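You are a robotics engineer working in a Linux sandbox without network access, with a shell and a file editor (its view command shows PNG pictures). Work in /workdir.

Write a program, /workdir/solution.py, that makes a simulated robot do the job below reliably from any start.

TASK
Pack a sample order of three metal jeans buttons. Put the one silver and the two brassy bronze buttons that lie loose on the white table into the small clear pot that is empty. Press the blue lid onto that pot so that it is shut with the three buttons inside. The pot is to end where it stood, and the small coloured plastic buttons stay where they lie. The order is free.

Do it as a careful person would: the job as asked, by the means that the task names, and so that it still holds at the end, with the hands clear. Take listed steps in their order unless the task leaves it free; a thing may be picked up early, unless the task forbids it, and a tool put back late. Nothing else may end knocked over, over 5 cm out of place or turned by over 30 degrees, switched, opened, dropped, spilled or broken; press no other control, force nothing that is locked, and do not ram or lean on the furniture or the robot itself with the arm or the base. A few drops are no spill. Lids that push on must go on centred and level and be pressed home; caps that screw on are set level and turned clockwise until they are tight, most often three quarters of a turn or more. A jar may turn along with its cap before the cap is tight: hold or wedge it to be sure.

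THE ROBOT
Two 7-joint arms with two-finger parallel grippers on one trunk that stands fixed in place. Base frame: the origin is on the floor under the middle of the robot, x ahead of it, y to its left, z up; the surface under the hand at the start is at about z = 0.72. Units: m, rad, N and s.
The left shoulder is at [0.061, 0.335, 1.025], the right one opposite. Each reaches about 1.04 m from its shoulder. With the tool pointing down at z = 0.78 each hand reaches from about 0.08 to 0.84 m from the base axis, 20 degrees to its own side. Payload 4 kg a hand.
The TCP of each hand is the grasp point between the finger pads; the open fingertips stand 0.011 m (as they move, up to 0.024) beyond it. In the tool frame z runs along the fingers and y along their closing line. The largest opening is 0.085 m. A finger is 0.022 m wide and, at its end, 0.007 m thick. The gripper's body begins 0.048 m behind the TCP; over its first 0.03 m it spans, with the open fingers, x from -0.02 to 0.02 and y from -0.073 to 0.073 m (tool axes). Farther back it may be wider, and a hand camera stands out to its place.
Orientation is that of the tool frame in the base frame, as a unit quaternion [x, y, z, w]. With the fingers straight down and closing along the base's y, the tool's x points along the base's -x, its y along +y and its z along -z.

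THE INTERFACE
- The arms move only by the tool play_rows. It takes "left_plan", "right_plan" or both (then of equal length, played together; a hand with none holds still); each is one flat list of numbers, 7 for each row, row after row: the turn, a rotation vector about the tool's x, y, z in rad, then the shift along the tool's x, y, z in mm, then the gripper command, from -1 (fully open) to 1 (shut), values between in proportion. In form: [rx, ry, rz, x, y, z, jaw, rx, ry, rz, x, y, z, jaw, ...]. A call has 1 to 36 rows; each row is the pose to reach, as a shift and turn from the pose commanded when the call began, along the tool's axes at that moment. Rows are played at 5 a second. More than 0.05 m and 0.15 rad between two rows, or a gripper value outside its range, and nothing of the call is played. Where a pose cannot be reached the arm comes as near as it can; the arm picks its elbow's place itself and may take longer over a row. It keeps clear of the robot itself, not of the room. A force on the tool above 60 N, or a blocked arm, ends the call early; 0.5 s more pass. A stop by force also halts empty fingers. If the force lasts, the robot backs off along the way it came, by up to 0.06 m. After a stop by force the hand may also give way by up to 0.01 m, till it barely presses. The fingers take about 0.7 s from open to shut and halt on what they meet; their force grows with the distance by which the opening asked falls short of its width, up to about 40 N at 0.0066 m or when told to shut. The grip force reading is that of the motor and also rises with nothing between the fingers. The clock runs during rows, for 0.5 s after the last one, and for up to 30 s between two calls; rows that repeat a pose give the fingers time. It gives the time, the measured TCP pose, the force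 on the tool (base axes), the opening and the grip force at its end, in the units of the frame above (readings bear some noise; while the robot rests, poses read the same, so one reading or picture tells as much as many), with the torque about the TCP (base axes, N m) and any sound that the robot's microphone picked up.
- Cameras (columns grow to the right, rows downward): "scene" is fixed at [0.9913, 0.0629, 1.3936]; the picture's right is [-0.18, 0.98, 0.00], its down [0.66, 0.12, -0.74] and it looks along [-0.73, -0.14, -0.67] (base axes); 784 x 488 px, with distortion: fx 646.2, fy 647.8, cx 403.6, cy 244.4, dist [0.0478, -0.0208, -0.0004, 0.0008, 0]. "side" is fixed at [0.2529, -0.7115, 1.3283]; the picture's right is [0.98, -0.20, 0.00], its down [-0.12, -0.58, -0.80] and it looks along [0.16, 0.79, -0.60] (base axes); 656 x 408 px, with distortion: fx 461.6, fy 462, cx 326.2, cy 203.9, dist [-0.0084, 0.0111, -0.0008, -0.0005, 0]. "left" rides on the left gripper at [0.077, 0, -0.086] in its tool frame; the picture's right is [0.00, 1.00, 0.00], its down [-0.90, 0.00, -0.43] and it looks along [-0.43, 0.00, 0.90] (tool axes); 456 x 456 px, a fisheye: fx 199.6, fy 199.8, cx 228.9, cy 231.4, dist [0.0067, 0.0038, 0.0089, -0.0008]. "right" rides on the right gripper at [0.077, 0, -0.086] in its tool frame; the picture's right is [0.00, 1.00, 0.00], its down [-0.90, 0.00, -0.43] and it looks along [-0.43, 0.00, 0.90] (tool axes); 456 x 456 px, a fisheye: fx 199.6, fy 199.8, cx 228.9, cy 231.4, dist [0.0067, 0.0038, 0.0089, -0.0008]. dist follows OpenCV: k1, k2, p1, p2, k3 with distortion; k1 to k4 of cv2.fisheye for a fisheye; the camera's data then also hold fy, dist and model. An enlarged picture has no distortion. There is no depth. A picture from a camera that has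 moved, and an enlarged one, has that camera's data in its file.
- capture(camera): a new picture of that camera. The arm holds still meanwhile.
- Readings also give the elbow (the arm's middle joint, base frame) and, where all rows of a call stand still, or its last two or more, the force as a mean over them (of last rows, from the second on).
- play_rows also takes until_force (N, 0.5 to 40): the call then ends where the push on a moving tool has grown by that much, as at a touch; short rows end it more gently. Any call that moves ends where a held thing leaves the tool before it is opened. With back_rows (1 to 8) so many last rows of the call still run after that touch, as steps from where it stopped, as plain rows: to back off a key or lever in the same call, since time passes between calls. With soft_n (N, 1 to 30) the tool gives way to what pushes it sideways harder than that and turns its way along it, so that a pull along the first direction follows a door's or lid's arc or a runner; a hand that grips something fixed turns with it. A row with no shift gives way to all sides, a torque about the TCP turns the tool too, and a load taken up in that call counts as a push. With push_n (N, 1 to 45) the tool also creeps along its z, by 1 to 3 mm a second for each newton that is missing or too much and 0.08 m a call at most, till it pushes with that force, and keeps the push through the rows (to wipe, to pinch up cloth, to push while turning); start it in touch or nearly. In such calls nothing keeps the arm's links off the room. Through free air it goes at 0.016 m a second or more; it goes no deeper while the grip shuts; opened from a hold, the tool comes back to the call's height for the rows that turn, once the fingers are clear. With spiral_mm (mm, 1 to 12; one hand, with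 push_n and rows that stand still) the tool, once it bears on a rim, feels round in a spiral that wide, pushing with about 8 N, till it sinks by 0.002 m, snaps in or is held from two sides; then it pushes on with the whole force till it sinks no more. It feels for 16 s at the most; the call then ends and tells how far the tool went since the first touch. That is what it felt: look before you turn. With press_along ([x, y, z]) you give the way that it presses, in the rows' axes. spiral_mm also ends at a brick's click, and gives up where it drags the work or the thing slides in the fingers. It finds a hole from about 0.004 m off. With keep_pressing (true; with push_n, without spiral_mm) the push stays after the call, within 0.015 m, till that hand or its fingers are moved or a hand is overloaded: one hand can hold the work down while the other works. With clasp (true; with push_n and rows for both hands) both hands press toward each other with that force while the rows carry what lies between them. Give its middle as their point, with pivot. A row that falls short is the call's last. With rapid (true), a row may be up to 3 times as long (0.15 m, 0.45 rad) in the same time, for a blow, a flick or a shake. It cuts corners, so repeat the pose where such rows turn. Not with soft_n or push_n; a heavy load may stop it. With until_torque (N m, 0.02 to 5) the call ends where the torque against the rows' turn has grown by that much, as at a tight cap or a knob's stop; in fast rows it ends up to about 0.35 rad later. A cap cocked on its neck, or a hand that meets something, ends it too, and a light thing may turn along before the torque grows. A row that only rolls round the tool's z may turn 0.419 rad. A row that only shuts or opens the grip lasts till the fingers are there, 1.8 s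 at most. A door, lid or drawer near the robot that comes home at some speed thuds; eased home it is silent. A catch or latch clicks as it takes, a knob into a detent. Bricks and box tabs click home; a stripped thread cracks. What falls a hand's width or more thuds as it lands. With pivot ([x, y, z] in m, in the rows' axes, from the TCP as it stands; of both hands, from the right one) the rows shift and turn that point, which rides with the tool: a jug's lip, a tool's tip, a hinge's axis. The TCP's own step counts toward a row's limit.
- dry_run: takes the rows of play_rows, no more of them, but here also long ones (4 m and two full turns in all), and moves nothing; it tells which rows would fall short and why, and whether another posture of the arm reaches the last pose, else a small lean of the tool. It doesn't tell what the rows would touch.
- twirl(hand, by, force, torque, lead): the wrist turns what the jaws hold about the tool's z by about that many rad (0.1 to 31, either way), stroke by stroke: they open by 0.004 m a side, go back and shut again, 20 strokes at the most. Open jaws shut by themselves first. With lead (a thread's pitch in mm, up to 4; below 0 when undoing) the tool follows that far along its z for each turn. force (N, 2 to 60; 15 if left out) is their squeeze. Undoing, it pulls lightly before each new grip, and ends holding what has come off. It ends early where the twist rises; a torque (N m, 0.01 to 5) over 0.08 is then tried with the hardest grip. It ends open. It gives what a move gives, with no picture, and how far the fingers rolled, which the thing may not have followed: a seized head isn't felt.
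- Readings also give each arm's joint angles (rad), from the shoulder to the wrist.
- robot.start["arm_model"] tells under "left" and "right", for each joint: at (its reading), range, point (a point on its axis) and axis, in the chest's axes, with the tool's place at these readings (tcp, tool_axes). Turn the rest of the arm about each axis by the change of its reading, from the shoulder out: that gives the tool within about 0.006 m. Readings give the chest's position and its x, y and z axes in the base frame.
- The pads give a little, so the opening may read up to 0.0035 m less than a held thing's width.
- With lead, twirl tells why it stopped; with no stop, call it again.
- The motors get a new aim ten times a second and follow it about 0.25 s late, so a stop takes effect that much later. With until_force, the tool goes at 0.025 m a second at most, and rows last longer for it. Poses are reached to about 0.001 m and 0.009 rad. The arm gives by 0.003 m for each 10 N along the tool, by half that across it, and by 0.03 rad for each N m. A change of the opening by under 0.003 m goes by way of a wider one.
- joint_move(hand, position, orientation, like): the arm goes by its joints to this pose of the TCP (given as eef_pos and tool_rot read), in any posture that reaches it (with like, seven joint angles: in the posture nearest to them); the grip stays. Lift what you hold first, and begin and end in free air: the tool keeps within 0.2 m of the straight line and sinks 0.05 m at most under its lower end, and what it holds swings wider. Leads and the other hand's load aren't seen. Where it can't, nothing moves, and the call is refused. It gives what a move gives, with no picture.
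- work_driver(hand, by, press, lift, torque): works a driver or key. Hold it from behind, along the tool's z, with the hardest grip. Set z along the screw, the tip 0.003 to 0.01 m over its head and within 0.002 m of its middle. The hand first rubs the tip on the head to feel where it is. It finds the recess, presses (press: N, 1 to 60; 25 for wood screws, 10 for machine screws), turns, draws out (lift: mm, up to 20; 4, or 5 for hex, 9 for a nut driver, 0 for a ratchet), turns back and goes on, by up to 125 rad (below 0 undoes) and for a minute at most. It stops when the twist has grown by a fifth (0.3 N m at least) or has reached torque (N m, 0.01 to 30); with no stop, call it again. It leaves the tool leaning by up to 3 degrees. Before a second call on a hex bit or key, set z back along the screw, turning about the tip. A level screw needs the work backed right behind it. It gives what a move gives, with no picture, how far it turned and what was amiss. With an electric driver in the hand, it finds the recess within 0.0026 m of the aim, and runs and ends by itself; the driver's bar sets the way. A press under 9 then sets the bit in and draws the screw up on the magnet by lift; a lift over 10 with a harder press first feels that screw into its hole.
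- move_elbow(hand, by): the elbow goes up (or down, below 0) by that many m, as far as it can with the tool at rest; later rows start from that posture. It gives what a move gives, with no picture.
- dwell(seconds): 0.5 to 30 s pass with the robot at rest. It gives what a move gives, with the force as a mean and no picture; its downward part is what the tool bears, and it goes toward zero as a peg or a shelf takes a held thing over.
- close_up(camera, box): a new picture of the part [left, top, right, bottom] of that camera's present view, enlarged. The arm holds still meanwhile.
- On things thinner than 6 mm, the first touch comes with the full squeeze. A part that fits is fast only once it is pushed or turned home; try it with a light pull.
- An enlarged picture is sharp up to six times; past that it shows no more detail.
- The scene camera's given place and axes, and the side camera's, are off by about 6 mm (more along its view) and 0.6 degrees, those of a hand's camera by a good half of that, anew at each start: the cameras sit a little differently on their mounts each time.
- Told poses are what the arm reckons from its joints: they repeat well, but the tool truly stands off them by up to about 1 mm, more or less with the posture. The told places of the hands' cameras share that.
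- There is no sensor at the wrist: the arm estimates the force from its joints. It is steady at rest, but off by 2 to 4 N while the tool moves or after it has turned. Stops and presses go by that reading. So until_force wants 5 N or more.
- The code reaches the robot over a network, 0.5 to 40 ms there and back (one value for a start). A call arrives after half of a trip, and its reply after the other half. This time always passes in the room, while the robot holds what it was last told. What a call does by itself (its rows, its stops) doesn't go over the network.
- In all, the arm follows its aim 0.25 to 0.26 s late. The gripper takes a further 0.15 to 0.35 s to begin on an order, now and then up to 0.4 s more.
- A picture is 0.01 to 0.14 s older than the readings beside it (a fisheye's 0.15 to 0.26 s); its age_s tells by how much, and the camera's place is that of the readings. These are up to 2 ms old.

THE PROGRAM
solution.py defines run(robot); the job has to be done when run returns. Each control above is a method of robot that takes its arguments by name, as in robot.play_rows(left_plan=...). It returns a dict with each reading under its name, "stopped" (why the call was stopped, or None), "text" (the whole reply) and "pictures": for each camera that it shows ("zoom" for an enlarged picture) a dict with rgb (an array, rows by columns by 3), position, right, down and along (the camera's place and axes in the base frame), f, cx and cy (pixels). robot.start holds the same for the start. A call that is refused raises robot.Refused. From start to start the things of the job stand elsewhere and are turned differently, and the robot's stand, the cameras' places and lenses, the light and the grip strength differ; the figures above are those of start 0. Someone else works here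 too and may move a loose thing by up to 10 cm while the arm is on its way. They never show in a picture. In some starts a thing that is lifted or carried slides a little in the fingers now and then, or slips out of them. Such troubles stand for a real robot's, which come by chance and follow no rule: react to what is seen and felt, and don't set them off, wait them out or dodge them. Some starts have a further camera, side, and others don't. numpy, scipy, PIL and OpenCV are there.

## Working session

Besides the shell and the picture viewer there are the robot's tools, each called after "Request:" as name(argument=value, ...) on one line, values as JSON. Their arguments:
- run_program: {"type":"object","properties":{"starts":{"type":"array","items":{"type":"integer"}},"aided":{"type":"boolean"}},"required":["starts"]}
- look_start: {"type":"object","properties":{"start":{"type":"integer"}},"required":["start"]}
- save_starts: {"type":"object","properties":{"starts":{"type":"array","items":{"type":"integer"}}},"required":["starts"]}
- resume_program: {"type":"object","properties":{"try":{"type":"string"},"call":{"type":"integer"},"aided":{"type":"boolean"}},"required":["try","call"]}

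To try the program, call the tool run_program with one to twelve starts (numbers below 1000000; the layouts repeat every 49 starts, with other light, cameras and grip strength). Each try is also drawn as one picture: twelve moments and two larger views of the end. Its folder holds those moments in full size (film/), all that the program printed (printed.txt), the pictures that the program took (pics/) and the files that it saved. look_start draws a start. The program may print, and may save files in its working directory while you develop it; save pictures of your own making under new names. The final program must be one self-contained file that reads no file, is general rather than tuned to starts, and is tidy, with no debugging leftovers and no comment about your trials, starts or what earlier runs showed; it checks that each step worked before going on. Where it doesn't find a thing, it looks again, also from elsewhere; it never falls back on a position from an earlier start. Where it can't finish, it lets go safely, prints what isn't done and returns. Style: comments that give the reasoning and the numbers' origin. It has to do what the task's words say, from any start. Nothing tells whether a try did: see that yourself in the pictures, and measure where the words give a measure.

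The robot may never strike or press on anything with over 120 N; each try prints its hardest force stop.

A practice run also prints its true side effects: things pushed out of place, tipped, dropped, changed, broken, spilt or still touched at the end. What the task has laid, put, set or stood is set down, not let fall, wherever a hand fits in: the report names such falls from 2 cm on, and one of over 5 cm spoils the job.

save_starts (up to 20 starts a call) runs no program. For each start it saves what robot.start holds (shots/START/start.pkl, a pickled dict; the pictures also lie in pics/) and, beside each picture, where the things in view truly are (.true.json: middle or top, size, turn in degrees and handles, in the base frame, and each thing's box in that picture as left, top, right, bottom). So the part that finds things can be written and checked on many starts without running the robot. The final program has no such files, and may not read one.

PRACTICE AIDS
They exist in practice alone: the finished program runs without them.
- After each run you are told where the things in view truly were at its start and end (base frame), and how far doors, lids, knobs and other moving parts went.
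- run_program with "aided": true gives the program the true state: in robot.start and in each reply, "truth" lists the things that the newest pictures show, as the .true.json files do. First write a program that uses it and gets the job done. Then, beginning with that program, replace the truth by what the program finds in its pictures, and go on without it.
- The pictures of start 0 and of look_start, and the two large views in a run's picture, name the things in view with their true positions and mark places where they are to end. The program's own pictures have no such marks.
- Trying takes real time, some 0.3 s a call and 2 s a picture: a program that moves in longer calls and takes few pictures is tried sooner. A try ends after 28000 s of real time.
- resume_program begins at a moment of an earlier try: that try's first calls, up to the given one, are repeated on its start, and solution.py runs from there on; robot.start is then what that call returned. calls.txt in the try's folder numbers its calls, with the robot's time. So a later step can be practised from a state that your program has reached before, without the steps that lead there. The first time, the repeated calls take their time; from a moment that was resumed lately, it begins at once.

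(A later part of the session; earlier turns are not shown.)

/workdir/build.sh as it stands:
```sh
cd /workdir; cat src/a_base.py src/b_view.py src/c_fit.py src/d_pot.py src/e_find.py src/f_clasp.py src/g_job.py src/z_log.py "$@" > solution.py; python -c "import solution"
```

```bash
cd /workdir && cat src/g_job.py
```

```text
# ---------------------------------------------------------------- the job
ORDER = Counter(silver=1, bronze=2)
WORKSPACE = ((0.55, -0.12), (0.4, 0.55))    # middle and half sizes of the table that the arms can reach
# Where the hands' cameras go to picture it: from 0.29 m up, each sees some 0.2 m around itself well.
SURVEY = {"left": [(0.64, 0.05), (0.36, 0.08)], "right": [(0.64, -0.25), (0.36, -0.17), (0.36, -0.42)]}
# Headings and leans for the six views of the lid: headings tell a camera's shift from the lid's, leans from its turn.
CALIBRATION = [(80, (0, 0)), (0, (0.35, 0)), (0, (0, 0.25)), (-80, (-0.3, 0)), (-140, (0, 0)), (-20, (0, -0.4))]
MOVED = 0.13                # somebody may move a thing by 0.1 m; a rough sighting adds 0.03
OPEN = 0.036                # fingers around a button: 8 mm to spare on each side
# A button lies on its face. Its edge is too thin to grip, as the pads ride up the dome; so it is taken by the shank.
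SHANK = 0.004               # fingertips above the table: at the dome's top, 4 mm down the shank
ELBOW_ROOM = 0.03           # from a button to the pot; the fingers' linkage is 0.02 m wide on each side
SETBACKS = 20               # how often a step may fail before the job is given up


class Job:
    """What is known of the table, and the steps of the work."""

    def __init__(self, robot):
        self.arms = Arms(robot)
        self.eyes = Eyes(self.arms)
        # Besides the steps' own checks: a refused call, and a fit or a search that a picture gives nothing to work on.
        self.mishaps = (Trouble, robot.Refused, ArithmeticError, ValueError, cv2.error)
        self.setbacks = self.surveys = 0
        self.views = [View(p) for p in robot.start["pictures"].values()]    # the latest pictures of the whole table
        self.calibrated = set()
        self.lid = self.pot = None          # as last seen
        self.stood = None                   # where the pot is to end
        self.places = []                    # where loose buttons seem to lie, the likeliest first
        self.neighbours = []                # the buttons that lie near the one to be picked
        self.lifted = set()                 # the kinds that a hand has lifted off the table
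        self.packed = []                    # the buttons last seen in the pot
        self.put_in = Counter()             # those seen there at any time, or let go of there since
        self.picked = None                  # the pose in which the last button was gripped
        self.hang = SHANK                   # how far it hangs below the fingertips
        self.clasp = None                   # while the hands are at the lid
        self.lid_lost = False               # whether it has ever got away from them
        self.filled = self.covered = self.shut = False

    def missing(self):
        return list((ORDER - Counter(b.kind for b in self.packed)).elements())

    def use(self, hand):
        self.arms.park(OTHER[hand])
        return hand

    # ------------------------------------------------------------ finding things
    def survey(self):
        """New pictures of the whole table, each time from other places."""
        shift = np.array([(0.0, 0.0), (0.07, -0.12), (0.02, 0.11)][self.surveys % 3])
        self.surveys += 1
        views = []
        for hand in SIDE:
            self.use(hand)
            for spot in SURVEY[hand]:
                eye = np.r_[spot + shift, TABLE + 0.286]
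                self.arms.travel(hand, leaned(hand, Pose(eye - FORWARD.apply(CAMERA), FORWARD), eye), hold=2)
                views.append(self.eyes.wide(hand))
            self.arms.park(hand)
        self.views = views + self.eyes.fixed()
        grid = ground(*WORKSPACE, 0.0015, TABLE + 0.003)
        votes = vote([c for view in self.views for c in button_candidates(view, grid)], 0.012)
        # A loose button shows in most views, and print or a crease in one or two. Those places are tried only when a
        # button is still at large after the first search.
        least = 0.6 if self.surveys > 1 and ORDER - self.put_in else 2.5
        self.places = [pose.p for weight, pose in votes
                       if weight >= least and not (self.pot and inside(self.pot, pose.p))]
        log("survey", [(round(w, 1), p.p[:2].round(3)) for w, p in votes if w >= 0.6])

    def search(self, finder, height):
        """Where the pictures of the whole table show a big thing, the likeliest place first."""
        grid = ground(*WORKSPACE, 0.002, height)
        return [pose for _, pose in vote([c for view in self.views for c in finder(view, grid)], 0.03)]

    def measure_lid(self, hand, near):
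        """The lid near that place: flat on the table, on the pot or, after a mishap, aslant. Else None."""
        self.arms.travel(self.use(hand), viewpoint(hand, near, 0.22), hold=2)
        wide = self.eyes.wide(hand)
        heights = (TABLE, SEAT) if self.pot else (TABLE,)
        grids = [ground(near[:2], MOVED + 0.09, 0.002, z + LID_HEIGHT / 2) for z in heights]
        guess = best_near([c for grid in grids for c in lid_candidates(wide, grid)], near, MOVED)
        if guess is None:
            return None
        view = self.eyes.look_from(hand, viewpoint(hand, guess.p, 0.22), guess.p, 0.085)
        sight = Sight(view, lid_edges, guess, standing(), [Unknown(0, 0.0005 if hand in self.calibrated else 0.004)])
        fit([sight], [0.01, 0.004, 0.002])
        if sight.support > 0.8 and lies_on_table(guess):
            return sight.pose
        if self.pot is None:
            return None
        # Its height and tilt show only in views from several sides.
        poses = [viewpoint(hand, guess.p, 0.22, 0.0, lean) for lean in ((0.3, 0), (-0.3, 0), (0, -0.3))]
        views, shift = [self.eyes.look_from(hand, pose, guess.p, 0.1) for pose in poses], Unknown(0.3, 0.02)
        sights = [Sight(view, lid_edges, guess, shift, [arm_error()]) for view in views]
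        fit(sights, [0.025, 0.02, 0.01, 0.004, 0.002])
        log("loose lid", sights[0].pose.p, np.degrees(sights[0].pose.R.as_rotvec()), [s.support for s in sights])
        return sights[0].pose if min(s.support for s in sights) > 0.7 else None

    def lid_places(self):
        """Where it was, then where the pictures of the table show it, then where new pictures do."""
        if self.lid:
            yield self.lid.p
        yield from (pose.p for pose in self.search(lid_candidates, TABLE + LID_HEIGHT / 2)[:2])
        self.survey()
        yield from (pose.p for pose in self.search(lid_candidates, TABLE + LID_HEIGHT / 2)[:2])

    def find_lid(self, hand):
        for place in self.lid_places():
            lid = self.measure_lid(hand, place)
            if lid:
                self.lid = lid
                return
        raise Trouble("the lid is not to be seen")

    def calibrate(self, hand):
        """The camera's mounting error (some 4 mm) is what makes the lid look the same from all sides."""
        self.arms.park(self.use(hand))      # an arm may start in any posture
        self.find_lid(hand)
        shift, mount, sights = standing(), Unknown(0.006, 0.0035), []
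        for degrees, lean in CALIBRATION:
            pose = viewpoint(hand, self.lid.p, 0.22, np.radians(degrees) * SIDE[hand], lean)
            view = self.eyes.look_from(hand, pose, self.lid.p, 0.085)
            sights.append(Sight(view, lid_edges, self.lid, shift, [mount, arm_error()]))
        fit(sights, [0.012, 0.005, 0.002, 0.002])
        log("calibrate", hand, min(s.support for s in sights), sights[0].pose.p)
        if min(s.support for s in sights) < 0.7:
            raise Trouble("the views of the lid do not agree")
        self.eyes.fix[hand] = self.eyes.fix[hand] + mount.x
        self.lid = sights[0].pose
        self.calibrated.add(hand)

    def sight_pot(self, hand, near):
        """The best fit of the rim within some 0.02 m of that pose, from where the hand is now.

        A fit reaches 6 mm; from farther off it may settle on the pot's foot or its shadow. So several are compared."""
        view = self.eyes.close(hand, near.p, 0.08)
        found = vote(pot_candidates(view, ground(near.p[:2], 0.09, 0.0015, RIM)), 0.005)
        guesses = [near, *(pose for _, pose in found[:3])]
        sights = [Sight(view, rim_edges, guess, standing(), [Unknown(0, 0.0005)]) for guess in guesses]
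        for sight in sights:
            fit([sight], [0.006, 0.003, 0.0015])
        log("pot", hand, [(s.pose.p[:2], round(np.degrees(heading(s.pose.R)), 1), s.support) for s in sights], max(s.support for s in sights))
        return max(sights, key=lambda s: s.support)

    def spot_pot(self, hand, near):
        """The rim from where the hand is now: about its last pose, else wherever a wide picture shows it nearby."""
        sight = self.sight_pot(hand, near)
        if sight.support < 0.85:
            found = pot_candidates(self.eyes.wide(hand), ground(near.p[:2], MOVED + 0.07, 0.0015, RIM))
            guess = best_near(found, near.p, MOVED)
            if guess:
                sight = max(sight, self.sight_pot(hand, guess), key=lambda s: s.support)
        return sight if sight.support > 0.75 else None          # more than three of its four sides

    def measure_pot(self, near, first):
        """From above, with one hand and then the other: a camera may be too dazzled by the table to show the rim.

        After a setback it looks from a little aside, where the highlights fall differently."""
        lean = [(0, 0), (0, -0.12), (0.12, 0), (-0.12, 0)][self.setbacks % 4]
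        for hand in (first, OTHER[first]):
            yaw = bearing(hand, near.p) / 2
            self.arms.travel(self.use(hand), viewpoint(hand, near.p, 0.19, yaw, lean), hold=2)
            sight = self.spot_pot(hand, near)
            if sight and apart(sight.pose.p, near.p) > 0.02:
                self.arms.travel(hand, viewpoint(hand, sight.pose.p, 0.19, yaw, lean), hold=2)
                sight = self.spot_pot(hand, sight.pose)
            if sight:
                return sight
        return None

    def note_pot(self, pose):
        """A step of over 0.02 m is somebody else's doing and is left as it is, unless a lost lid may have made it."""
        if self.pot is None or (apart(pose.p, self.pot.p) > 0.02 and not self.lid_lost):
            self.stood = pose.p
        self.pot = pose

    def find_pot(self):
        self.survey()
        for guess in self.search(pot_candidates, RIM)[:4]:
            sight = self.measure_pot(guess, handier(guess.p))
            if sight and floor_is_bare(sight.view, sight.pose):
                self.note_pot(sight.pose)
                return
            if sight:                       # what lies in another pot is not loose
                self.places = [p for p in self.places if apart(p, sight.pose.p) > 0.06]
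        raise Trouble("no empty pot is to be seen")

    def inspect_pot(self, hand):
        """Where the pot is now, and what lies in it."""
        sight = self.measure_pot(self.pot, hand)
        if sight is None:
            raise Trouble("the pot is not to be seen")
        self.note_pot(sight.pose)
        # Glare in the pot may look like silver, so a kind counts only once a hand has lifted it.
        self.packed = [b for b in buttons_in(sight.view, self.pot.p, 0.045)
                       if inside(self.pot, b.p) and b.kind in self.lifted]
        self.put_in |= Counter(b.kind for b in self.packed)
        self.filled = self.filled or not self.missing()
        log("packed", [(b.kind, b.tipped) for b in self.packed])

    # ------------------------------------------------------------ the buttons
    def holds_button(self, hand):
        """The shank reads 0.006 and a cap 0.02 at most, where the fingers have been told to shut."""
        return self.arms.jaw[hand] > 0.9 and 0.004 < self.arms.opening(hand) < 0.023

    def grasp_heading(self, hand, button):
        """Square to the table's near edge, as a button may lie right on it, unless the lean or a neighbour forbids."""
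        def cost(yaw):
            pose = upright(hand, button.p, yaw)
            uneven = abs(pose.R.apply([0.0, 1.0, 0.0])[2])      # one finger would meet the table before the other
            fingers = hand_points(pose, OPEN)
            gaps = [clearance(self.pot, fingers)]
            gaps.append(clearance(raised(self.lid, LID_HEIGHT), fingers) - 0.003)       # like a low pot, but wider
            for other in self.neighbours:   # from a finger's end, 22 by 7 mm, to a cap of 20 mm
                x, y, _ = abs(turn(-yaw).apply(other.p - button.p))
                gaps.append(np.hypot(max(0.0, x - TIP_HALF[0]), max(0.0, abs(y - OPEN / 2 - 0.0035) - 0.0035)) - 0.01)
            # A radian of heading weighs as much as a degree of unevenness, or as 2 mm short of an 8 mm gap.
            return abs(yaw) + 50 * uneven + 500 * sum(max(0.0, 0.008 - gap) for gap in gaps)

        return min([bearing(hand, button.p), *np.radians(np.arange(-90, 91, 15))], key=cost)

    def find_button(self, hand, place):
        """A missing button at that place or, if it has been moved or has rolled, near it; else None."""
        for _ in range(2):
            self.arms.set_opening(hand, OPEN)
            view = self.eyes.look_from(hand, upright(hand, place + 0.09 * EZ, bearing(hand, place) / 2), place, 0.06)
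            seen = [b for b in buttons_in(view, place, 0.045) if not inside(self.pot, b.p)]
            log("button", hand, place[:2], [(b.p[:2], b.kind, b.tipped) for b in seen])
            button = next((b for b in seen if b.kind in self.missing()), None)
            if button:
                self.neighbours = [b for b in seen if b is not button]
                return button
            found = button_candidates(self.eyes.wide(hand), ground(place[:2], MOVED + 0.03, 0.0015, TABLE + 0.003))
            known = [*self.places, place, *(b.p for b in seen)]
            guess = best_near([(weight, pose) for weight, pose in found if weight == 1 and not inside(self.pot, pose.p)
                               and min(apart(pose.p, p) for p in known) > 0.015], place, MOVED)
            if guess is None:
                break
            place = guess.p
        return None

    def push(self, hand, start, end, back, step):
        """The shut fingers come down at the start, push to the end, and leave upward from `back`."""
        self.arms.set_opening(self.use(hand), 0.0)
        self.arms.travel(hand, raised(start, 0.045))
        if self.arms.lower(hand, start):
            raise Trouble("the fingers did not get down to push")
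        self.arms.path(hand, [end, back, raised(back, 0.05)], step=step)

    def shove_pot(self, hand, button):
        """Eases the pot away from a button that has fallen against it. The lid takes it back later."""
        ahead = unit((self.pot.p - button.p) * [1, 1, 0])
        yaw = half_turn(np.arctan2(ahead[1], ahead[0]))
        # The narrow side of the fingers pushes toward the pot's middle; their tips pass 0.02 m over the button.
< truncated lines 257-303 >
...here it was")
            shifted = apart(sight.pose.p, self.pot.p)
            self.note_pot(sight.pose)
            if shifted < 0.01:
                break
        if not self.holds_button(hand):
            raise Trouble("the button slipped out")
        return yaw

    def set_down_in_pot(self, hand, yaw):
        """On the pot's middle line, where the opening fingers stay clear of the walls, and away from the others."""
        arms, floor = self.arms, np.r_[self.pot.p[:2], POT_FLOOR]
        spots = [floor + turn(yaw).apply([d, 0.0, 0.0]) for d in np.linspace(0.022, -0.022, 15)]
        spot = max(spots, key=lambda s: min([apart(s, b.p) for b in self.packed], default=0.0))
        down = raised(upright(hand, spot, yaw), self.hang + 0.0005)
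        # A leaning hand stops higher if its outer knuckle (0.035 m out, 0.046 m up) would meet the rim.
        down = raised(down, max(0.0, 0.035 * np.sin(slant(down.R)) - 0.005))
        along = down.R.apply(EZ)
        over = Pose(down.p + along * (arms.aim[hand].p[2] - down.p[2]) / along[2], down.R)
        arms.take_stock(hand)
        arms.path(hand, [over], step=0.02)
        arms.lower(hand, down)
        log("down", arms.measured(hand).p - down.p, arms.opening(hand))
        if arms.measured(hand).p[2] > down.p[2] + 0.012:        # another button under it holds it 0.009 m up
            raise Trouble("the hand did not get into the pot")
        arms.grip(hand, arms.opening(hand) + 0.008)
        arms.path(hand, [over, raised(over, 0.02)], step=0.02)

    def transfer(self, hand, button):
        try:
            self.pick(hand, button)
            self.set_down_in_pot(hand, self.carry_to_pot(hand))
        except Trouble:
            # It will be found where it is put back or, if it is lost, about under the fingers.
            tips = chain(self.arms.measured(hand), Pose(TIP * EZ, Rot.identity())).p
            place = button.p if self.holds_button(hand) else np.r_[tips[:2], TABLE]
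            self.places.insert(len(self.missing()) - 1, place)  # after the others, which may have been in the way
            if inside(self.pot, place):
                self.put_in[button.kind] += 1
            raise
        self.put_in[button.kind] += 1
        self.inspect_pot(hand)

    def pack_button(self):
        fresh = not self.places
        if fresh:
            self.survey()
            self.inspect_pot(handier(self.pot.p))
        while self.places and self.missing():
            place = self.places.pop(0)
            hand = self.use(handier(place, np.r_[self.pot.p[:2], POT_FLOOR]))
            button = self.find_button(hand, place)
            if button is None:
                continue
            if clearance(self.pot, button.p[None]) > ELBOW_ROOM - 0.008:
                self.transfer(hand, button)
            else:
                self.places.insert(0, button.p)
                self.shove_pot(hand, button)
            return
        # Buttons may hide each other in the pot; the bare table then shows that all are in.
        self.filled = self.filled or (fresh and not ORDER - self.put_in)
        if not self.filled:
            raise Trouble("no further loose button is to be seen")

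    def put_button_back(self, hand):
        """Over the rim and down to where it was gripped."""
        start = self.arms.aim[hand]
        if apart(start.p, self.picked.p) > 0.01:
            height = max(start.p[2], self.picked.p[2] + ALOFT - TABLE)
            self.arms.path(hand, [at_height(start, height), at_height(self.picked, height)], step=0.03)
        self.arms.lower(hand, self.picked)
        self.arms.grip(hand, self.arms.opening(hand) + 0.008)

    # ------------------------------------------------------------ the lid
    def make_room(self, clasp):
        """Pushes the lid along the table till the hands fit at its sides: inward, as it may lie at the table's edge."""
        hand, lid = handier(self.lid.p), self.lid
        yaws = sorted(heading(lid.R) + np.arange(4) * np.pi / 2, key=lambda a: turn(a).apply([1.0, 0.0, 0.0]) @ lid.p)
        for yaw, distance in itertools.product(yaws[:2], np.arange(0.03, 0.2, 0.01)):
            ahead = turn(yaw).apply([1.0, 0.0, 0.0])
            # The flat of the fingers meets the middle of the lid's side, 2 mm above the table.
            contact = np.r_[lid.p[:2], TABLE + 0.002] - ahead * (LID_HALF + TIP_HALF[1])
            facing = half_turn(yaw + np.pi / 2 - np.pi / 8) + np.pi / 8
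            start, end = (upright(hand, contact + ahead * d, facing) for d in (-LOOSE, distance))
            lids = [Pose(lid.p + ahead * d, lid.R) for d in np.linspace(0, distance, 9)]
            gaps = [clearance(self.pot, place(pose, LID_EDGE[0])) for pose in lids]
            # Neither lid nor fingers may touch the pot, and the lid may go 0.01 m astray as it slides.
            if (min(gaps) > min(gaps[0], 0.005) - 0.001 and clearance(self.pot, hand_points(start)) > 0.004
                    and clasp.room(lids[-1], self.pot) > 0.018):
                self.push(hand, start, end, Pose(end.p - ahead * LOOSE, end.R), 0.012)
                self.lid = lids[-1]
                log("slid", np.degrees(yaw), distance, self.lid.p)
                return
        raise Trouble("there is no room for the hands at the lid")

    def see_lid(self, guess, errors=None, others=()):
        """The lid between the hands, from both their cameras; `others` share the cameras' errors and are fitted too."""
        errors, shift = errors or {h: [Unknown(0.002, 0.001)] for h in SIDE}, Unknown(0.1, 0.01)
        sights = [Sight(self.eyes.close(h, guess.p, 0.075), lid_edges, guess, shift, errors[h]) for h in SIDE]
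        fit([*others, *sights], [0.01, 0.004, 0.002, 0.0015])
        log("lid", (shift.x[3:] * 1000).round(1), np.degrees(shift.x[:3]).round(1), np.round([s.support for s in [*others, *sights]], 2))
        if min(s.support for s in sights) < 0.4:                # the fingers hide three tenths of the outline
            self.lid_lost = self.lid_lost or self.clasp is not None
            raise Trouble("the lid is not between the hands")
        return sights[0].pose

    def plan_lid(self):
        """Finds the lid and makes room at its sides. Returns the grips and where the lid is to go."""
        for _ in range(3):
            self.find_lid(handier(self.lid.p))
            yaw = heading(self.lid.R)
            self.lid = Pose(self.lid.p, self.lid.R * turn(quarter(yaw) - yaw))
            plans = plan_clasps(self.lid, self.pot)
            clasp = Clasp(self.arms, plans[0][0], self.lid)
            log("room", self.lid.p, np.degrees(yaw), clasp.room(self.lid, self.pot))
            if self.lid.p[2] > SEAT - 0.005 or clasp.room(self.lid, self.pot) > 0.006:
                break
            self.make_room(clasp)
        else:
            raise Trouble("there is no room for the hands at the lid")
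        for hand in SIDE:
            self.arms.set_opening(hand, 0.0)
            self.arms.park(hand)
        for grips, target in plans:
            stops = [raised(self.lid, 0.05), self.lid, short_of(target, STATIONS[0], ALOFT), hooked(target, *HOOK[2])]
            way = [Clasp(self.arms, grips, lid).hands(lid, LOOSE) for lid in (*stops, target)]
            if self.arms.reachable({h: [hands[h] for hands in way] for h in SIDE}):
                return grips, target
            log("unreachable", np.degrees(heading(target.R)))
        return plans[0]

    def take_lid(self, grips):
        """A last look from 0.05 m above; then down, together, and up far enough to see that the lid comes along."""
        clasp = Clasp(self.arms, grips, raised(self.lid, 0.05))
        self.arms.move(clasp.hands(raised(self.lid, 0.12), 0.05))
        self.arms.move(clasp.hands(clasp.lid, LOOSE), step=0.03, hold=2)
        seen = self.see_lid(self.lid)
        self.lid = levelled(seen, TABLE) if lies_on_table(seen) else seen
        self.clasp = clasp
        clasp.carry(raised(self.lid, 0.01), self.lid, step=0.01)
        clasp.set_gap(SQUEEZE)
        clasp.carry(raised(self.lid, 0.015), step=0.008)
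        clasp.seen_at(self.see_lid(clasp.lid))

    def hook_lid(self, target):
        """Brings the lid over the pot by sight and hooks it on. Returns whether it went down over the rim."""
        clasp = self.clasp
        clasp.carry(levelled(clasp.lid, max(ALOFT, clasp.lid.p[2])))
        # Lid and rim are fitted in the same cameras, so what is left of the cameras' errors cancels between them.
        mounts, shift, rims = {h: Unknown(0.003, 0.001) for h in SIDE}, standing(), []
        pot = target = Pose(self.pot.p, target.R)
        for distance, least in zip(STATIONS, (0.6, 0.2)):       # the share of the rim that has to show
            clasp.carry(short_of(target, distance, ALOFT))
            errors = {h: [mounts[h], Unknown(0.0005, 0.0003)] for h in SIDE}
            rims += [Sight(self.eyes.close(h, pot.p, 0.075), rim_edges, pot, shift, errors[h]) for h in SIDE]
            fit(rims, [0.005, 0.003])
            clasp.seen_at(self.see_lid(clasp.lid, errors, rims))
            if max(s.support for s in rims[-2:]) < least:
                raise Trouble("the pot is not where it was")
            target = rims[0].pose
            clasp.carry(short_of(target, distance, ALOFT))
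        way = [hooked(target, *stop) for stop in HOOK]
        clasp.carry(at_height(Pose(way[0].p, target.R), ALOFT), step=0.012)
        clasp.carry(*way, step=0.0012)
        self.pot = at_height(way[-1], RIM)
        seen = self.see_lid(clasp.lid)
        log("hooked", is_seated(seen), seen.p)
        if not is_seated(seen):
            clasp.carry(raised(clasp.lid, 0.012), step=0.003)
            clasp.seen_at(self.see_lid(clasp.lid))
        return is_seated(seen)

    def release_lid(self):
        """Opens the clasp sideways and lifts the hands off."""
        self.clasp = None
        outward = unit((self.arms.aim["left"].p - self.arms.aim["right"].p) * [1, 1, 0]) * (LOOSE - SQUEEZE)
        for rise, step in ((0.0, 0.002), (0.06, 0.02)):
            poses = {h: Pose(pose.p + outward * SIDE[h] + rise * EZ, pose.R) for h, pose in self.arms.aim.items()}
            self.arms.move(poses, step=step)

    def put_lid_back(self):
        """Where it was taken from, or in front of the pot if there is no room there."""
        clasp, spot = self.clasp, self.lid
        if not lies_on_table(spot) or clasp.room(spot, self.pot) < 0.005:
            spot = short_of(Pose(self.pot.p, turn(quarter(heading(self.pot.R)))), 0.13, TABLE)
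        clasp.seen_at(self.see_lid(clasp.lid))
        clasp.carry(levelled(clasp.lid, ALOFT + 0.001), levelled(spot, ALOFT + 0.001))
        clasp.carry(raised(spot, 0.001), step=0.008)
        self.lid = spot

    def cover_pot(self):
        grips, target = self.plan_lid()
        self.arms.sounds.clear()
        self.take_lid(grips)
        if not any(self.hook_lid(target) for _ in range(3)):
            raise Trouble("the lid does not go over the rim")
        # Hooked on, the lid takes the pot back to where it stood.
        self.pot = Pose(np.r_[self.stood[:2], RIM], self.pot.R)
        self.clasp.carry(at_height(self.pot, self.clasp.lid.p[2]), at_height(self.pot, SEAT + 0.0005), step=0.0015)
        self.lid, self.covered = at_height(self.pot, SEAT), True
        self.release_lid()

    def press_lid(self):
        """Presses in the middle with shut fingers till it snaps; then it must be no higher than its seat."""
        arms, hand = self.arms, handier(self.pot.p)
        self.find_lid(hand)
        if self.lid.p[2] < SEAT - 0.005 or not is_seated(self.lid):
            self.covered = False
            raise Trouble("the lid does not lie level on the pot")
        top = upright(hand, np.r_[self.lid.p[:2], SEAT + LID_HEIGHT], bearing(hand, self.lid.p))
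        arms.set_opening(hand, 0.0)
        arms.travel(hand, raised(top, 0.02), hold=1)
        arms.take_stock(hand)
        if arms.feel(hand, top) is None:
            raise Trouble("the lid was not under the fingers")
        for force in (25, 38):              # it snaps at under 20 N; the arm gives 0.012 m at 38 N
            arms.path(hand, [raised(top, -0.022)], step=0.001, until_force=force)
            log("press", arms.measured(hand).p - top.p, arms.sounds)
            arms.path(hand, [raised(top, 0.006)], step=0.004, hold=1)
            snapped = any("snap" in sound for sound in arms.sounds)
            if snapped:
                break
        height = arms.feel(hand, top)
        log("after", height)
        arms.path(hand, [raised(top, 0.03)], step=0.01)
        self.shut = snapped and height is not None and height < 0.0015      # it would be 0.005 higher on the rim
        if not self.shut:
            raise Trouble("the lid has not snapped home")

    # ------------------------------------------------------------ all together
    def next_step(self):
        uncalibrated = [hand for hand in SIDE if hand not in self.calibrated]
        if uncalibrated:
            self.calibrate(uncalibrated[0])
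        elif self.pot is None:
            self.find_pot()
        elif not self.filled:
            self.pack_button()
        elif not self.covered:
            self.cover_pot()
        else:
            self.press_lid()

    def attempt(self, step, *args):
        """Returns whether the step worked, and says what went wrong if it did not."""
        try:
            step(*args)
        except self.mishaps as mishap:
            print("Setback:", mishap)
            log(__import__("traceback").format_exc() if not isinstance(mishap, Trouble) else "SETBACK " + str(mishap))
            return False
        return True

    def clear_hands(self):
        """Sets down what is held and parks the hands. Each part is tried, whatever became of the one before."""
        if self.clasp:
            self.attempt(self.put_lid_back)
            self.attempt(self.release_lid)
        for hand in filter(self.holds_button, SIDE):
            self.attempt(self.put_button_back, hand)
        self.attempt(self.arms.rise, SIDE)
        for hand in SIDE:
            self.attempt(self.arms.park, hand)

    def work(self):
        while not self.shut and self.setbacks < SETBACKS:
            if not self.attempt(self.next_step):
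                self.setbacks += 1
                self.clear_hands()
                if self.pot and not self.covered:
                    self.attempt(self.inspect_pot, handier(self.pot.p))
        self.clear_hands()


def run(robot):
    job = Job(robot)
    job.work()
    if job.shut:
        print("Done: the three buttons are in the pot, the lid has snapped shut, "
              f"and the pot is {apart(job.lid.p, job.stood) * 1000:.0f} mm from where it stood.")
    elif job.filled:
        print("Not done: the three buttons are in the pot, but the lid is not pressed onto it.")
    else:
        print(f"Not done: the pot is open and lacks these buttons: {', '.join(job.missing())}.")
```

```bash
cd /workdir && cat x7.py
```

```text
_run = run
def run(robot):
    import os
    start = int(os.getcwd().split("start")[-1])
    mode = MODES.get(start); log("MODE", mode)
    state = Counter(); jobs = []
    init = Job.__init__
    def keep(self, r): init(self, r); jobs.append(self)
    Job.__init__ = keep
    if mode and (mode == "hookfail" or mode.startswith("drop")):
        Job.missing = lambda self: []
        Job.pack_button = lambda self: setattr(self, "filled", True)
    if mode == "hookfail":
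        hk = hooked
        def off(target, a, r, d): return hk(target, a + (0.012 if state["hooks"] in (1, 2, 3) else 0), r, d)
        globals()["hooked"] = off
        hl = Job.hook_lid
        def count(self, t): state["hooks"] += 1; return hl(self, t)
        Job.hook_lid = count
    if mode and mode.startswith("drop"):
        hl = Job.hook_lid
        def drop(self, t):
            state["hooks"] += 1
            if state["hooks"] == 1:
                c = self.clasp; dx, dy = [float(v) / 1000 for v in mode.split("_")[1:]]
                c.carry(at_height(c.lid, ALOFT))
                c.carry(short_of(t, 0.115, ALOFT))
                c.carry(chain(short_of(t, dx, ALOFT), Pose(np.array([0, dy, 0]), turn(0.05))))
                c.set_gap(0.002); self.arms.play({h: [self.arms.aim[h]] * 3 for h in SIDE}); c.set_gap(SQUEEZE)
                log("DROPPED")
            return hl(self, t)
        Job.hook_lid = drop
    if mode == "wall":
        dl = Job.carry_to_pot
        def wall(self, hand):
            state["d"] += 1; n = state["d"]; arms = self.arms
            if n not in (1, 3, 5): return dl(self, hand)
            yaw = quarter(heading(self.pot.R))
            gap, z = {1: (.014, TABLE + self.hang + .001), 3: (.007, ALOFT + self.hang), 5: (.03, ALOFT + self.hang)}[n]
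            goal = upright(hand, short_of(Pose(self.pot.p, turn(yaw)), POT_HALF + gap, z).p + turn(yaw).apply([0, .015, 0]), yaw)
            arms.path(hand, [raised(arms.aim[hand], .04), Pose(np.r_[goal.p[:2], ALOFT + .03], goal.R)], step=.03)
            arms.path(hand, [goal], step=.008, hold=1)
            if n != 5: arms.grip(hand, 0.014)
            raise Trouble("INJECTED %d" % n)
        Job.carry_to_pot = wall
    if mode == "moved":
        fp, pb, cp = Job.find_pot, Job.pack_button, Job.cover_pot
        def a(self):
            fp(self); self.places[:3] = [p + [dx, dy, 0] for p, (dx, dy) in zip(self.places, [(.07, .07), (0, -.095), (.09, -.02)])]
        def b(self):
            state["p"] += 1
            if state["p"] == 2: self.pot = Pose(self.pot.p + [.06, -.07, 0], self.pot.R)
            pb(self)
        def c(self):
            state["c"] += 1
            if state["c"] == 1:
                self.lid = Pose(self.lid.p + [-.06, .07, 0], self.lid.R); self.pot = Pose(self.pot.p + [.04, -.05, 0], self.pot.R)
            cp(self)
        Job.find_pot, Job.pack_button, Job.cover_pot = a, b, c
    if mode in ("hidden", "hiddensilver", "lost"):
        bi = buttons_in; kind = "bronze" if mode == "hidden" else "silver"
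        def blind(view, middle, half):
            B = bi(view, middle, half); pot = jobs[0].pot
            if mode == "lost": return [b for b in B if b.kind != "silver" or apart(b.p, state["silver"]) > .02]
            same = [b for b in B if b.kind == kind and inside(pot, b.p)]
            return [b for b in B if not (len(same) == ORDER[kind] and b is same[0])]
        globals()["buttons_in"] = blind
        if mode == "lost":
            globals()["SETBACKS"] = 3; state["silver"] = np.array([0.361, -0.424, 0.72])
    if mode == "lost2":
        # every place that a survey ever suggests is visited, with both kinds still wanted; nothing is picked
        def tour(self):
            for k in range(3):
                self.surveys = max(self.surveys, 1); self.survey()
                for place in self.places[3:]:
                    hand = self.use(handier(place, np.r_[self.pot.p[:2], POT_FLOOR]))
                    log("FOUND", self.find_button(hand, place))
            self.shut = True
        Job.pack_button = tour
    _run(robot)
    if mode == "pull" and jobs[0].shut:
        job = jobs[0]; grips, target = job.plan_lid(); job.take_lid(grips)
        for n in ("scene", "side"):
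            robot.close_up(camera=n, box=[int(v) for v in np.r_[View(robot.start["pictures"][n]).project(job.pot.p) - 70, View(robot.start["pictures"][n]).project(job.pot.p) + 70]])
        job.clasp.carry(raised(job.lid, 0.0005), step=.003); job.release_lid()


MODES = {20: "drop_40_0", 22: "hidden", 27: "drop_50_10", 24: "drop_30_-25", 15: "drop_55_-15", 9: "lost2", 10: "lost2"}
```

```bash
cd /workdir && python - <<'E'
import re
p='src/g_job.py'; s=open(p).read()
old="""        return sight if sight.support > 0.75 else None          # more than three of its four sides
"""
new="""        # More than three of its four sides have to show, or more than two if a lost lid may lean on it.
        return sight if sight.support > (0.55 if self.lid_lost else 0.75) else None
"""
assert old in s
open(p,'w').write(s.replace(old,new))
E
sed -n 250,308p src/g_job.py; cat src/f_clasp.py
```

```text
            raise Trouble("the fingers did not get down to push")
        self.arms.path(hand, [end, back, raised(back, 0.05)], step=step)

    def shove_pot(self, hand, button):
        """Eases the pot away from a button that has fallen against it. The lid takes it back later."""
        ahead = unit((self.pot.p - button.p) * [1, 1, 0])
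        yaw = half_turn(np.arctan2(ahead[1], ahead[0]))
        # The narrow side of the fingers pushes toward the pot's middle; their tips pass 0.02 m over the button.
        start, end = (upright(hand, button.p + ahead * d + 0.02 * EZ, yaw) for d in (-0.025, ELBOW_ROOM - TIP_HALF[0]))
        self.push(hand, start, end, start, 0.005)
        self.pot = Pose(self.pot.p + ahead * (ELBOW_ROOM - clearance(self.pot, button.p[None])), self.pot.R)
        self.inspect_pot(hand)

    def pick(self, hand, button):
        """A last look from 0.03 m above, a touch on the table for the true height, then the grip."""
        arms, yaw = self.arms, self.grasp_heading(hand, button)
        hover = raised(upright(hand, button.p, yaw), 0.03)
        arms.path(hand, [raised(hover, 0.06), hover], hold=2)
        seen = buttons_in(self.eyes.close(hand, button.p, 0.035), button.p, 0.012)
        if not seen:
            raise Trouble("the button is no longer under the hand")
        arms.take_stock(hand)
        pose = upright(hand, seen[0].p, yaw)
        # A leaning finger meets the table with its corner; at this opening it is 1.2 mm shorter than when shut.
        corner = TIP_HALF[0] * np.sin(slant(pose.R))
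        table = arms.feel(hand, raised(pose, corner - 0.0012))
        if table is None or table > 0.003:
            raise Trouble("the fingers did not come down on the table")
        # One that lies on its side is taken by the cap, whose widest part is then 7 mm up.
        self.hang = max(0.002 if seen[0].tipped else SHANK, corner + 0.001)
        self.picked = raised(pose, table + self.hang)
        arms.path(hand, [self.picked])
        arms.grip(hand, 0.0025)             # 3.5 mm short of the shank: about half of the full force
        self.lifted.add(button.kind)
        arms.path(hand, [raised(self.picked, 0.015)], step=0.008)
        log("lifted", table, arms.opening(hand))
        if not self.holds_button(hand):
            raise Trouble("the fingers missed the button")

    def carry_to_pot(self, hand):
        """Carries the button low, so that it takes no harm if it slips. Returns the heading at which it arrives."""
        arms = self.arms
        for _ in range(3):
            natural = bearing(hand, self.pot.p)
            yaw = natural + quarter(heading(self.pot.R) - natural)
            # Here the camera is right over the pot and the button is beside it, just above the rim.
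            station = upright(hand, short_of(Pose(self.pot.p, turn(yaw)), CAMERA[0], ALOFT + self.hang).p, yaw)
            # Within 0.19 m the hand keeps above the rim, in case somebody has moved the pot this way.
            start = arms.aim[hand]
            corner = [start, *(p for p in between(start, station, 0.01) if apart(p.p, self.pot.p) > 0.19)][-1]
            stops = [at_height(corner, start.p[2]), at_height(corner, station.p[2]), station]
            arms.path(hand, stops, step=0.03, hold=2)
            sight = self.spot_pot(hand, self.pot)
            if sight is None:
                raise Trouble("the pot is not where it was")
            shifted = apart(sight.pose.p, self.pot.p)
            self.note_pot(sight.pose)
            if shifted < 0.01:
                break


# ---------------------------------------------------------------- holding the lid
SQUEEZE = -0.004            # each shut hand aims this far into the lid's side; the arms' give turns that into 7 N
LOOSE = 0.008               # the gap to the lid's side as the hands come and go
STATIONS = (0.115, 0.04)    # the lid this far short of the pot: the cameras see all of the rim, then its far part
SEAT = RIM - 0.005          # the foot of a lid that lies on the pot, not yet pressed
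ALOFT = RIM + 0.004         # the foot of a carried thing: clear of the rim, and under 0.05 m above the table
# The lid has about 0.5 mm of play on the rim, less than cameras and arms are good for. So its skirt is hooked over one
# corner and nudges the light pot into line as it is levelled: (ahead, to the right, degrees tipped). It nudges one way
# at a time, since in a diagonal move friction at the side that touches first would keep the other side from closing.
HOOK = [(-0.003, -0.003, 6), (-0.003, 0.002, 6), (0.002, 0.0025, 6), (0.0025, 0.003, 4),
        (0.0025, 0.005, 3.5), (0.0045, 0.0055, 3), (0.005, 0.007, 0)]


def side_grip(side, tilt, lean):
    """A hand's pose in the lid's frame: tilted outward, so that the hands clear each other, and leaned to the robot.

    The end of the shut fingers meets the lid's side along one edge, centred, and stays 0.8 mm above the lid's foot."""
    outward, ahead = np.array([0.0, side, 0.0]), np.array([1.0, 0.0, 0.0])
    up, x = np.cos(lean) * EZ - np.sin(lean) * ahead, np.cos(lean) * ahead + np.sin(lean) * EZ
    z, inward = -np.sin(tilt) * outward - np.cos(tilt) * up, -np.cos(tilt) * outward + np.sin(tilt) * up
    lowest = 0.0008 + 2 * TIP_HALF[1] * np.sin(tilt) * np.cos(lean)
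    length = min(2 * TIP_HALF[0], (0.009 - lowest) / max(np.sin(lean), 1e-3))       # the part below the lid's top
    contact = outward * LID_HALF + EZ * (lowest + length / 2 * np.sin(lean))
    return Pose(contact - x * (length / 2 - TIP_HALF[0]) - inward * TIP_HALF[1] - z * TIP,
                Rot.from_matrix(np.column_stack([x, np.cross(z, x), z])))


def levelled(pose, height):
    return Pose(np.r_[pose.p[:2], height], turn(heading(pose.R)))


def plan_clasps(lid, pot):
    """Ways to take the lid to the pot, as (grips, target), the easiest first."""
    plans = []
    for k in range(-1, 2):
        yaw = quarter(heading(pot.R)) + k * np.pi / 2
        if abs(yaw) > np.radians(68):       # turned farther, one hand gets in front of the other
            continue
        target = Pose(np.r_[pot.p[:2], SEAT], turn(yaw))
        frames = [lid, short_of(target, STATIONS[0], ALOFT), target]
        total, grips = np.degrees(yaw) ** 2 / 8, {}
        for hand, side in SIDE.items():
            options = []
            for tilt, lean in itertools.product(range(10, 41, 5), range(0, 41, 5)):
                grip = side_grip(side, np.radians(tilt), np.radians(lean))
                spans = [stretch(hand, chain(frame, grip)) for frame in frames]
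                beyond = max(0.0, max(spans) - REACH[1], REACH[0] - min(spans))
                # At 25 degrees of tilt the wrists are well apart, and at 20 of lean the cameras look past the lid.
                # A millimetre out of reach weighs as much as a degree off that.
                options.append(((tilt - 25) ** 2 + (lean - 20) ** 2 / 2 + (beyond * 1000) ** 2, grip))
            cost, grips[hand] = min(options, key=lambda o: o[0])
            total += cost
        plans.append((total, grips, target))
    return [plan[1:] for plan in sorted(plans, key=lambda plan: plan[0])]


def hooked(target, ahead, right, degrees):
    """The lid that far off the pot, tipped toward its near left corner.

    That corner, 0.062 m from the middle, hangs 3.2 mm below the rim: two thirds of the depth of the skirt."""
    tip = np.radians(degrees)
    return chain(at_height(target, RIM - 0.0032 + 0.062 * np.sin(tip)),
                 Pose(np.array([ahead, -right, 0.0]), Rot.from_rotvec(-tip * unit(np.array([1.0, 1.0, 0.0])))))


def is_seated(lid):
    """Whether the skirt is at least 1 mm below the rim all round; one side on the rim leaves it at 0."""
    return lid.p[2] + LID_HALF * slant(lid.R) < RIM - 0.001


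def lies_on_table(lid):
    """A lid that rests on a button or against the pot has its middle over 3 mm up."""
    return lid.p[2] < TABLE + 0.003


class Clasp:
    """Both hands at the lid's sides. `lid` is where the lid is, as last seen and moved since; `grips` count from it."""

    def __init__(self, arms, grips, lid):
        self.arms, self.grips, self.lid, self.gap = arms, grips, lid, LOOSE

    def hands(self, lid, gap):
        return {h: chain(lid, Pose(g.p + [0.0, SIDE[h] * gap, 0.0], g.R)) for h, g in self.grips.items()}

    def room(self, lid, pot):
        """How far the hands would be from the pot as they come down beside a lid at this pose."""
        return min(clearance(pot, hand_points(pose)) for pose in self.hands(lid, LOOSE).values())

    def seen_at(self, lid):
        """Takes note of how the lid really lies between the hands."""
        slip = chain(inverse(lid), self.lid)
        self.grips, self.lid = {h: chain(slip, g) for h, g in self.grips.items()}, lid

    def set_gap(self, gap):
        self.arms.move(self.hands(self.lid, gap), step=0.002, hold=1)
        self.gap = gap

    def carry(self, *stops, step=0.02):
        """Both hands as one, through these poses of the lid; a step also counts at the lid's corners."""
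        way = [f for a, b in zip([self.lid, *stops], stops) for f in between(a, b, step, min(0.06, step / 0.06))]
        self.arms.play({h: [self.hands(f, self.gap)[h] for f in way + [stops[-1]] * 2] for h in SIDE})
        self.lid = stops[-1]
```

```bash
cd /workdir && ls runs/038*; grep -n "" runs/038/*20*/log.txt 2>/dev/null | sed -n 1,60p | cut -c1-260
```

```text
runs/038_start10:
calls.txt
film
film.png
log.txt
pics
printed.txt
solution.py

runs/038_start15:
calls.txt
film
film.png
log.txt
pics
printed.txt
solution.py

runs/038_start20:
calls.txt
film
film.png
log.txt
pics
printed.txt
solution.py

runs/038_start22:
calls.txt
film
film.png
log.txt
pics
printed.txt
solution.py

runs/038_start24:
calls.txt
film
film.png
log.txt
pics
printed.txt
solution.py

runs/038_start27:
calls.txt
film
film.png
log.txt
pics
printed.txt
solution.py

runs/038_start9:
calls.txt
film
film.png
log.txt
pics
printed.txt
solution.py
```

```bash
cd /workdir && sed -n 1,40p runs/038_start20/log.txt | cut -c1-260; sed -i 's/^MODES = .*/MODES = {20: "drop_40_0", 69: "drop_40_0", 15: "drop_45_0", 27: "drop_60_0", 24: "drop_70_10", 3: "drop_35_20"}/' x7.py; sh build.sh x7.py; tail -2 solution.py
```

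```text
MODE drop_40_0
calibrate left 0.9891 [0.5195 0.1504 0.72  ]
calibrate right 1.0 [0.5184 0.1512 0.72  ]
survey [[6.3, ([ 0.434, -0.256])], [5.0, ([ 0.3 , -0.05])], [4.3, ([ 0.335, -0.085])], [1.2, ([0.674, 0.133])]]
pot right [[([ 0.6169, -0.2926]), 33.1, 1.0], [([ 0.6169, -0.2926]), 33.1, 1.0]] 1.0
room [0.5194 0.1505 0.72  ] 0.1853 0.2471
lid [-0.3 -0.1  0.5] [-0.   0.1  0.1] [0.83 0.81]
lid [ 0.9 -0.2 -0.2] [ 0.4 -0.1  0. ] [0.71 0.71]
DROPPED
lid [ 0.  -2.   2.5] [-0.6 -0.2 -0.1] [0.4  0.31 0.01 0.  ]
SETBACK the lid is not between the hands
lid [-0.  -1.7  2.1] [-0.5 -0.1 -0.1] [0.01 0.  ]
SETBACK the lid is not between the hands
pot right [[([ 0.6145, -0.2935]), 27.0, 0.4329]] 0.4329
pot right [[([ 0.6494, -0.2762]), 24.9, 0.6707], [([ 0.6649, -0.2688]), 25.6, 0.378], [([ 0.6494, -0.2762]), 24.9, 0.6707]] 0.6707
pot left [[([ 0.6161, -0.2952]), 29.9, 0.378], [([ 0.6495, -0.2775]), 24.6, 0.7012]] 0.7012
pot left [[([ 0.6495, -0.2776]), 24.6, 0.7012], [([ 0.6495, -0.2776]), 24.6, 0.7012]] 0.7012
SETBACK the pot is not to be seen
survey [[6.0, ([ 0.432, -0.255])], [3.8, ([ 0.335, -0.086])], [3.0, ([ 0.299, -0.05 ])], [1.0, ([ 0.227, -0.065])], [1.0, ([ 0.227, -0.014])], [1.0, ([ 0.503, -0.343])], [1.0, ([ 0.225, -0.319])], [1.0, ([ 0.224, -0.265])], [1.0, ([ 0.224, -0.513])], [1.0, ([ 
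loose lid [ 0.5879 -0.3201  0.7453] [  9.9116 -27.2162  29.0339] [1.0, 0.9783, 1.0]
room [ 0.5879 -0.3201  0.7453] 28.942 0.0028
SETBACK there is no room for the hands at the lid
pot right [[([ 0.6144, -0.293 ]), 26.8, 0.3415], [([ 0.6491, -0.276 ]), 24.8, 0.4634], [([ 0.6331, -0.2834]), 24.8, 0.4817]] 0.4817
pot right [[([ 0.6488, -0.2762]), 24.8, 0.7012], [([ 0.6488, -0.2762]), 24.8, 0.6829], [([ 0.6668, -0.2676]), 26.2, 0.3902], [([ 0.6332, -0.2834]), 24.8, 0.4695]] 0.7012
pot left [[([ 0.6159, -0.2943]), 28.0, 0.3293], [([ 0.6498, -0.2774]), 24.6, 0.7012]] 0.7012
pot left [[([ 0.6495, -0.2777]), 24.6, 0.7012], [([ 0.6495, -0.2777]), 24.6, 0.7012]] 0.7012
SETBACK the pot is not to be seen
loose lid [ 0.5876 -0.3183  0.7451] [ 10.1374 -27.0114  29.2697] [1.0, 0.9783, 1.0]
room [ 0.5876 -0.3183  0.7451] 29.1244 0.0045
SETBACK there is no room for the hands at the lid
pot right [[([ 0.6178, -0.2914]), 25.5, 0.3476], [([ 0.649 , -0.2767]), 24.6, 0.4634], [([ 0.5999, -0.3224]), 31.7, 0.2683], [([ 0.6364, -0.2825]), 24.9, 0.5122]] 0.5122
pot right [[([ 0.6492, -0.2766]), 24.8, 0.6707], [([ 0.6492, -0.2766]), 24.8, 0.6707], [([ 0.6687, -0.2677]), 24.7, 0.6098], [([ 0.6365, -0.2825]), 25.0, 0.4939]] 0.6707
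pot left [[([ 0.6157, -0.2935]), 25.9, 0.4451], [([ 0.6487, -0.2779]), 24.6, 0.6707]] 0.6707
pot left [[([ 0.649, -0.278]), 24.6, 0.6463], [([ 0.649, -0.278]), 24.6, 0.6463], [([ 0.6648, -0.2709]), 23.9, 0.6402]] 0.6463
SETBACK the pot is not to be seen
loose lid [ 0.5875 -0.3184  0.7452] [ 10.1133 -27.019   29.2686] [1.0, 0.9837, 1.0]
room [ 0.5875 -0.3184  0.7452] 29.13 0.0045
SETBACK there is no room for the hands at the lid
pot right [[([ 0.6164, -0.2924]), 26.8, 0.4207], [([ 0.6487, -0.2765]), 24.8, 0.4451], [([ 0.6346, -0.283 ]), 24.7, 0.4878]] 0.4878
pot right [[([ 0.6488, -0.2764]), 24.8, 0.6829], [([ 0.6488, -0.2764]), 24.8, 0.6768], [([ 0.6666, -0.2681]), 25.3, 0.4695]] 0.6829

MODES = {20: "drop_40_0", 69: "drop_40_0", 15: "drop_45_0", 27: "drop_60_0", 24: "drop_70_10", 3: "drop_35_20"}
```

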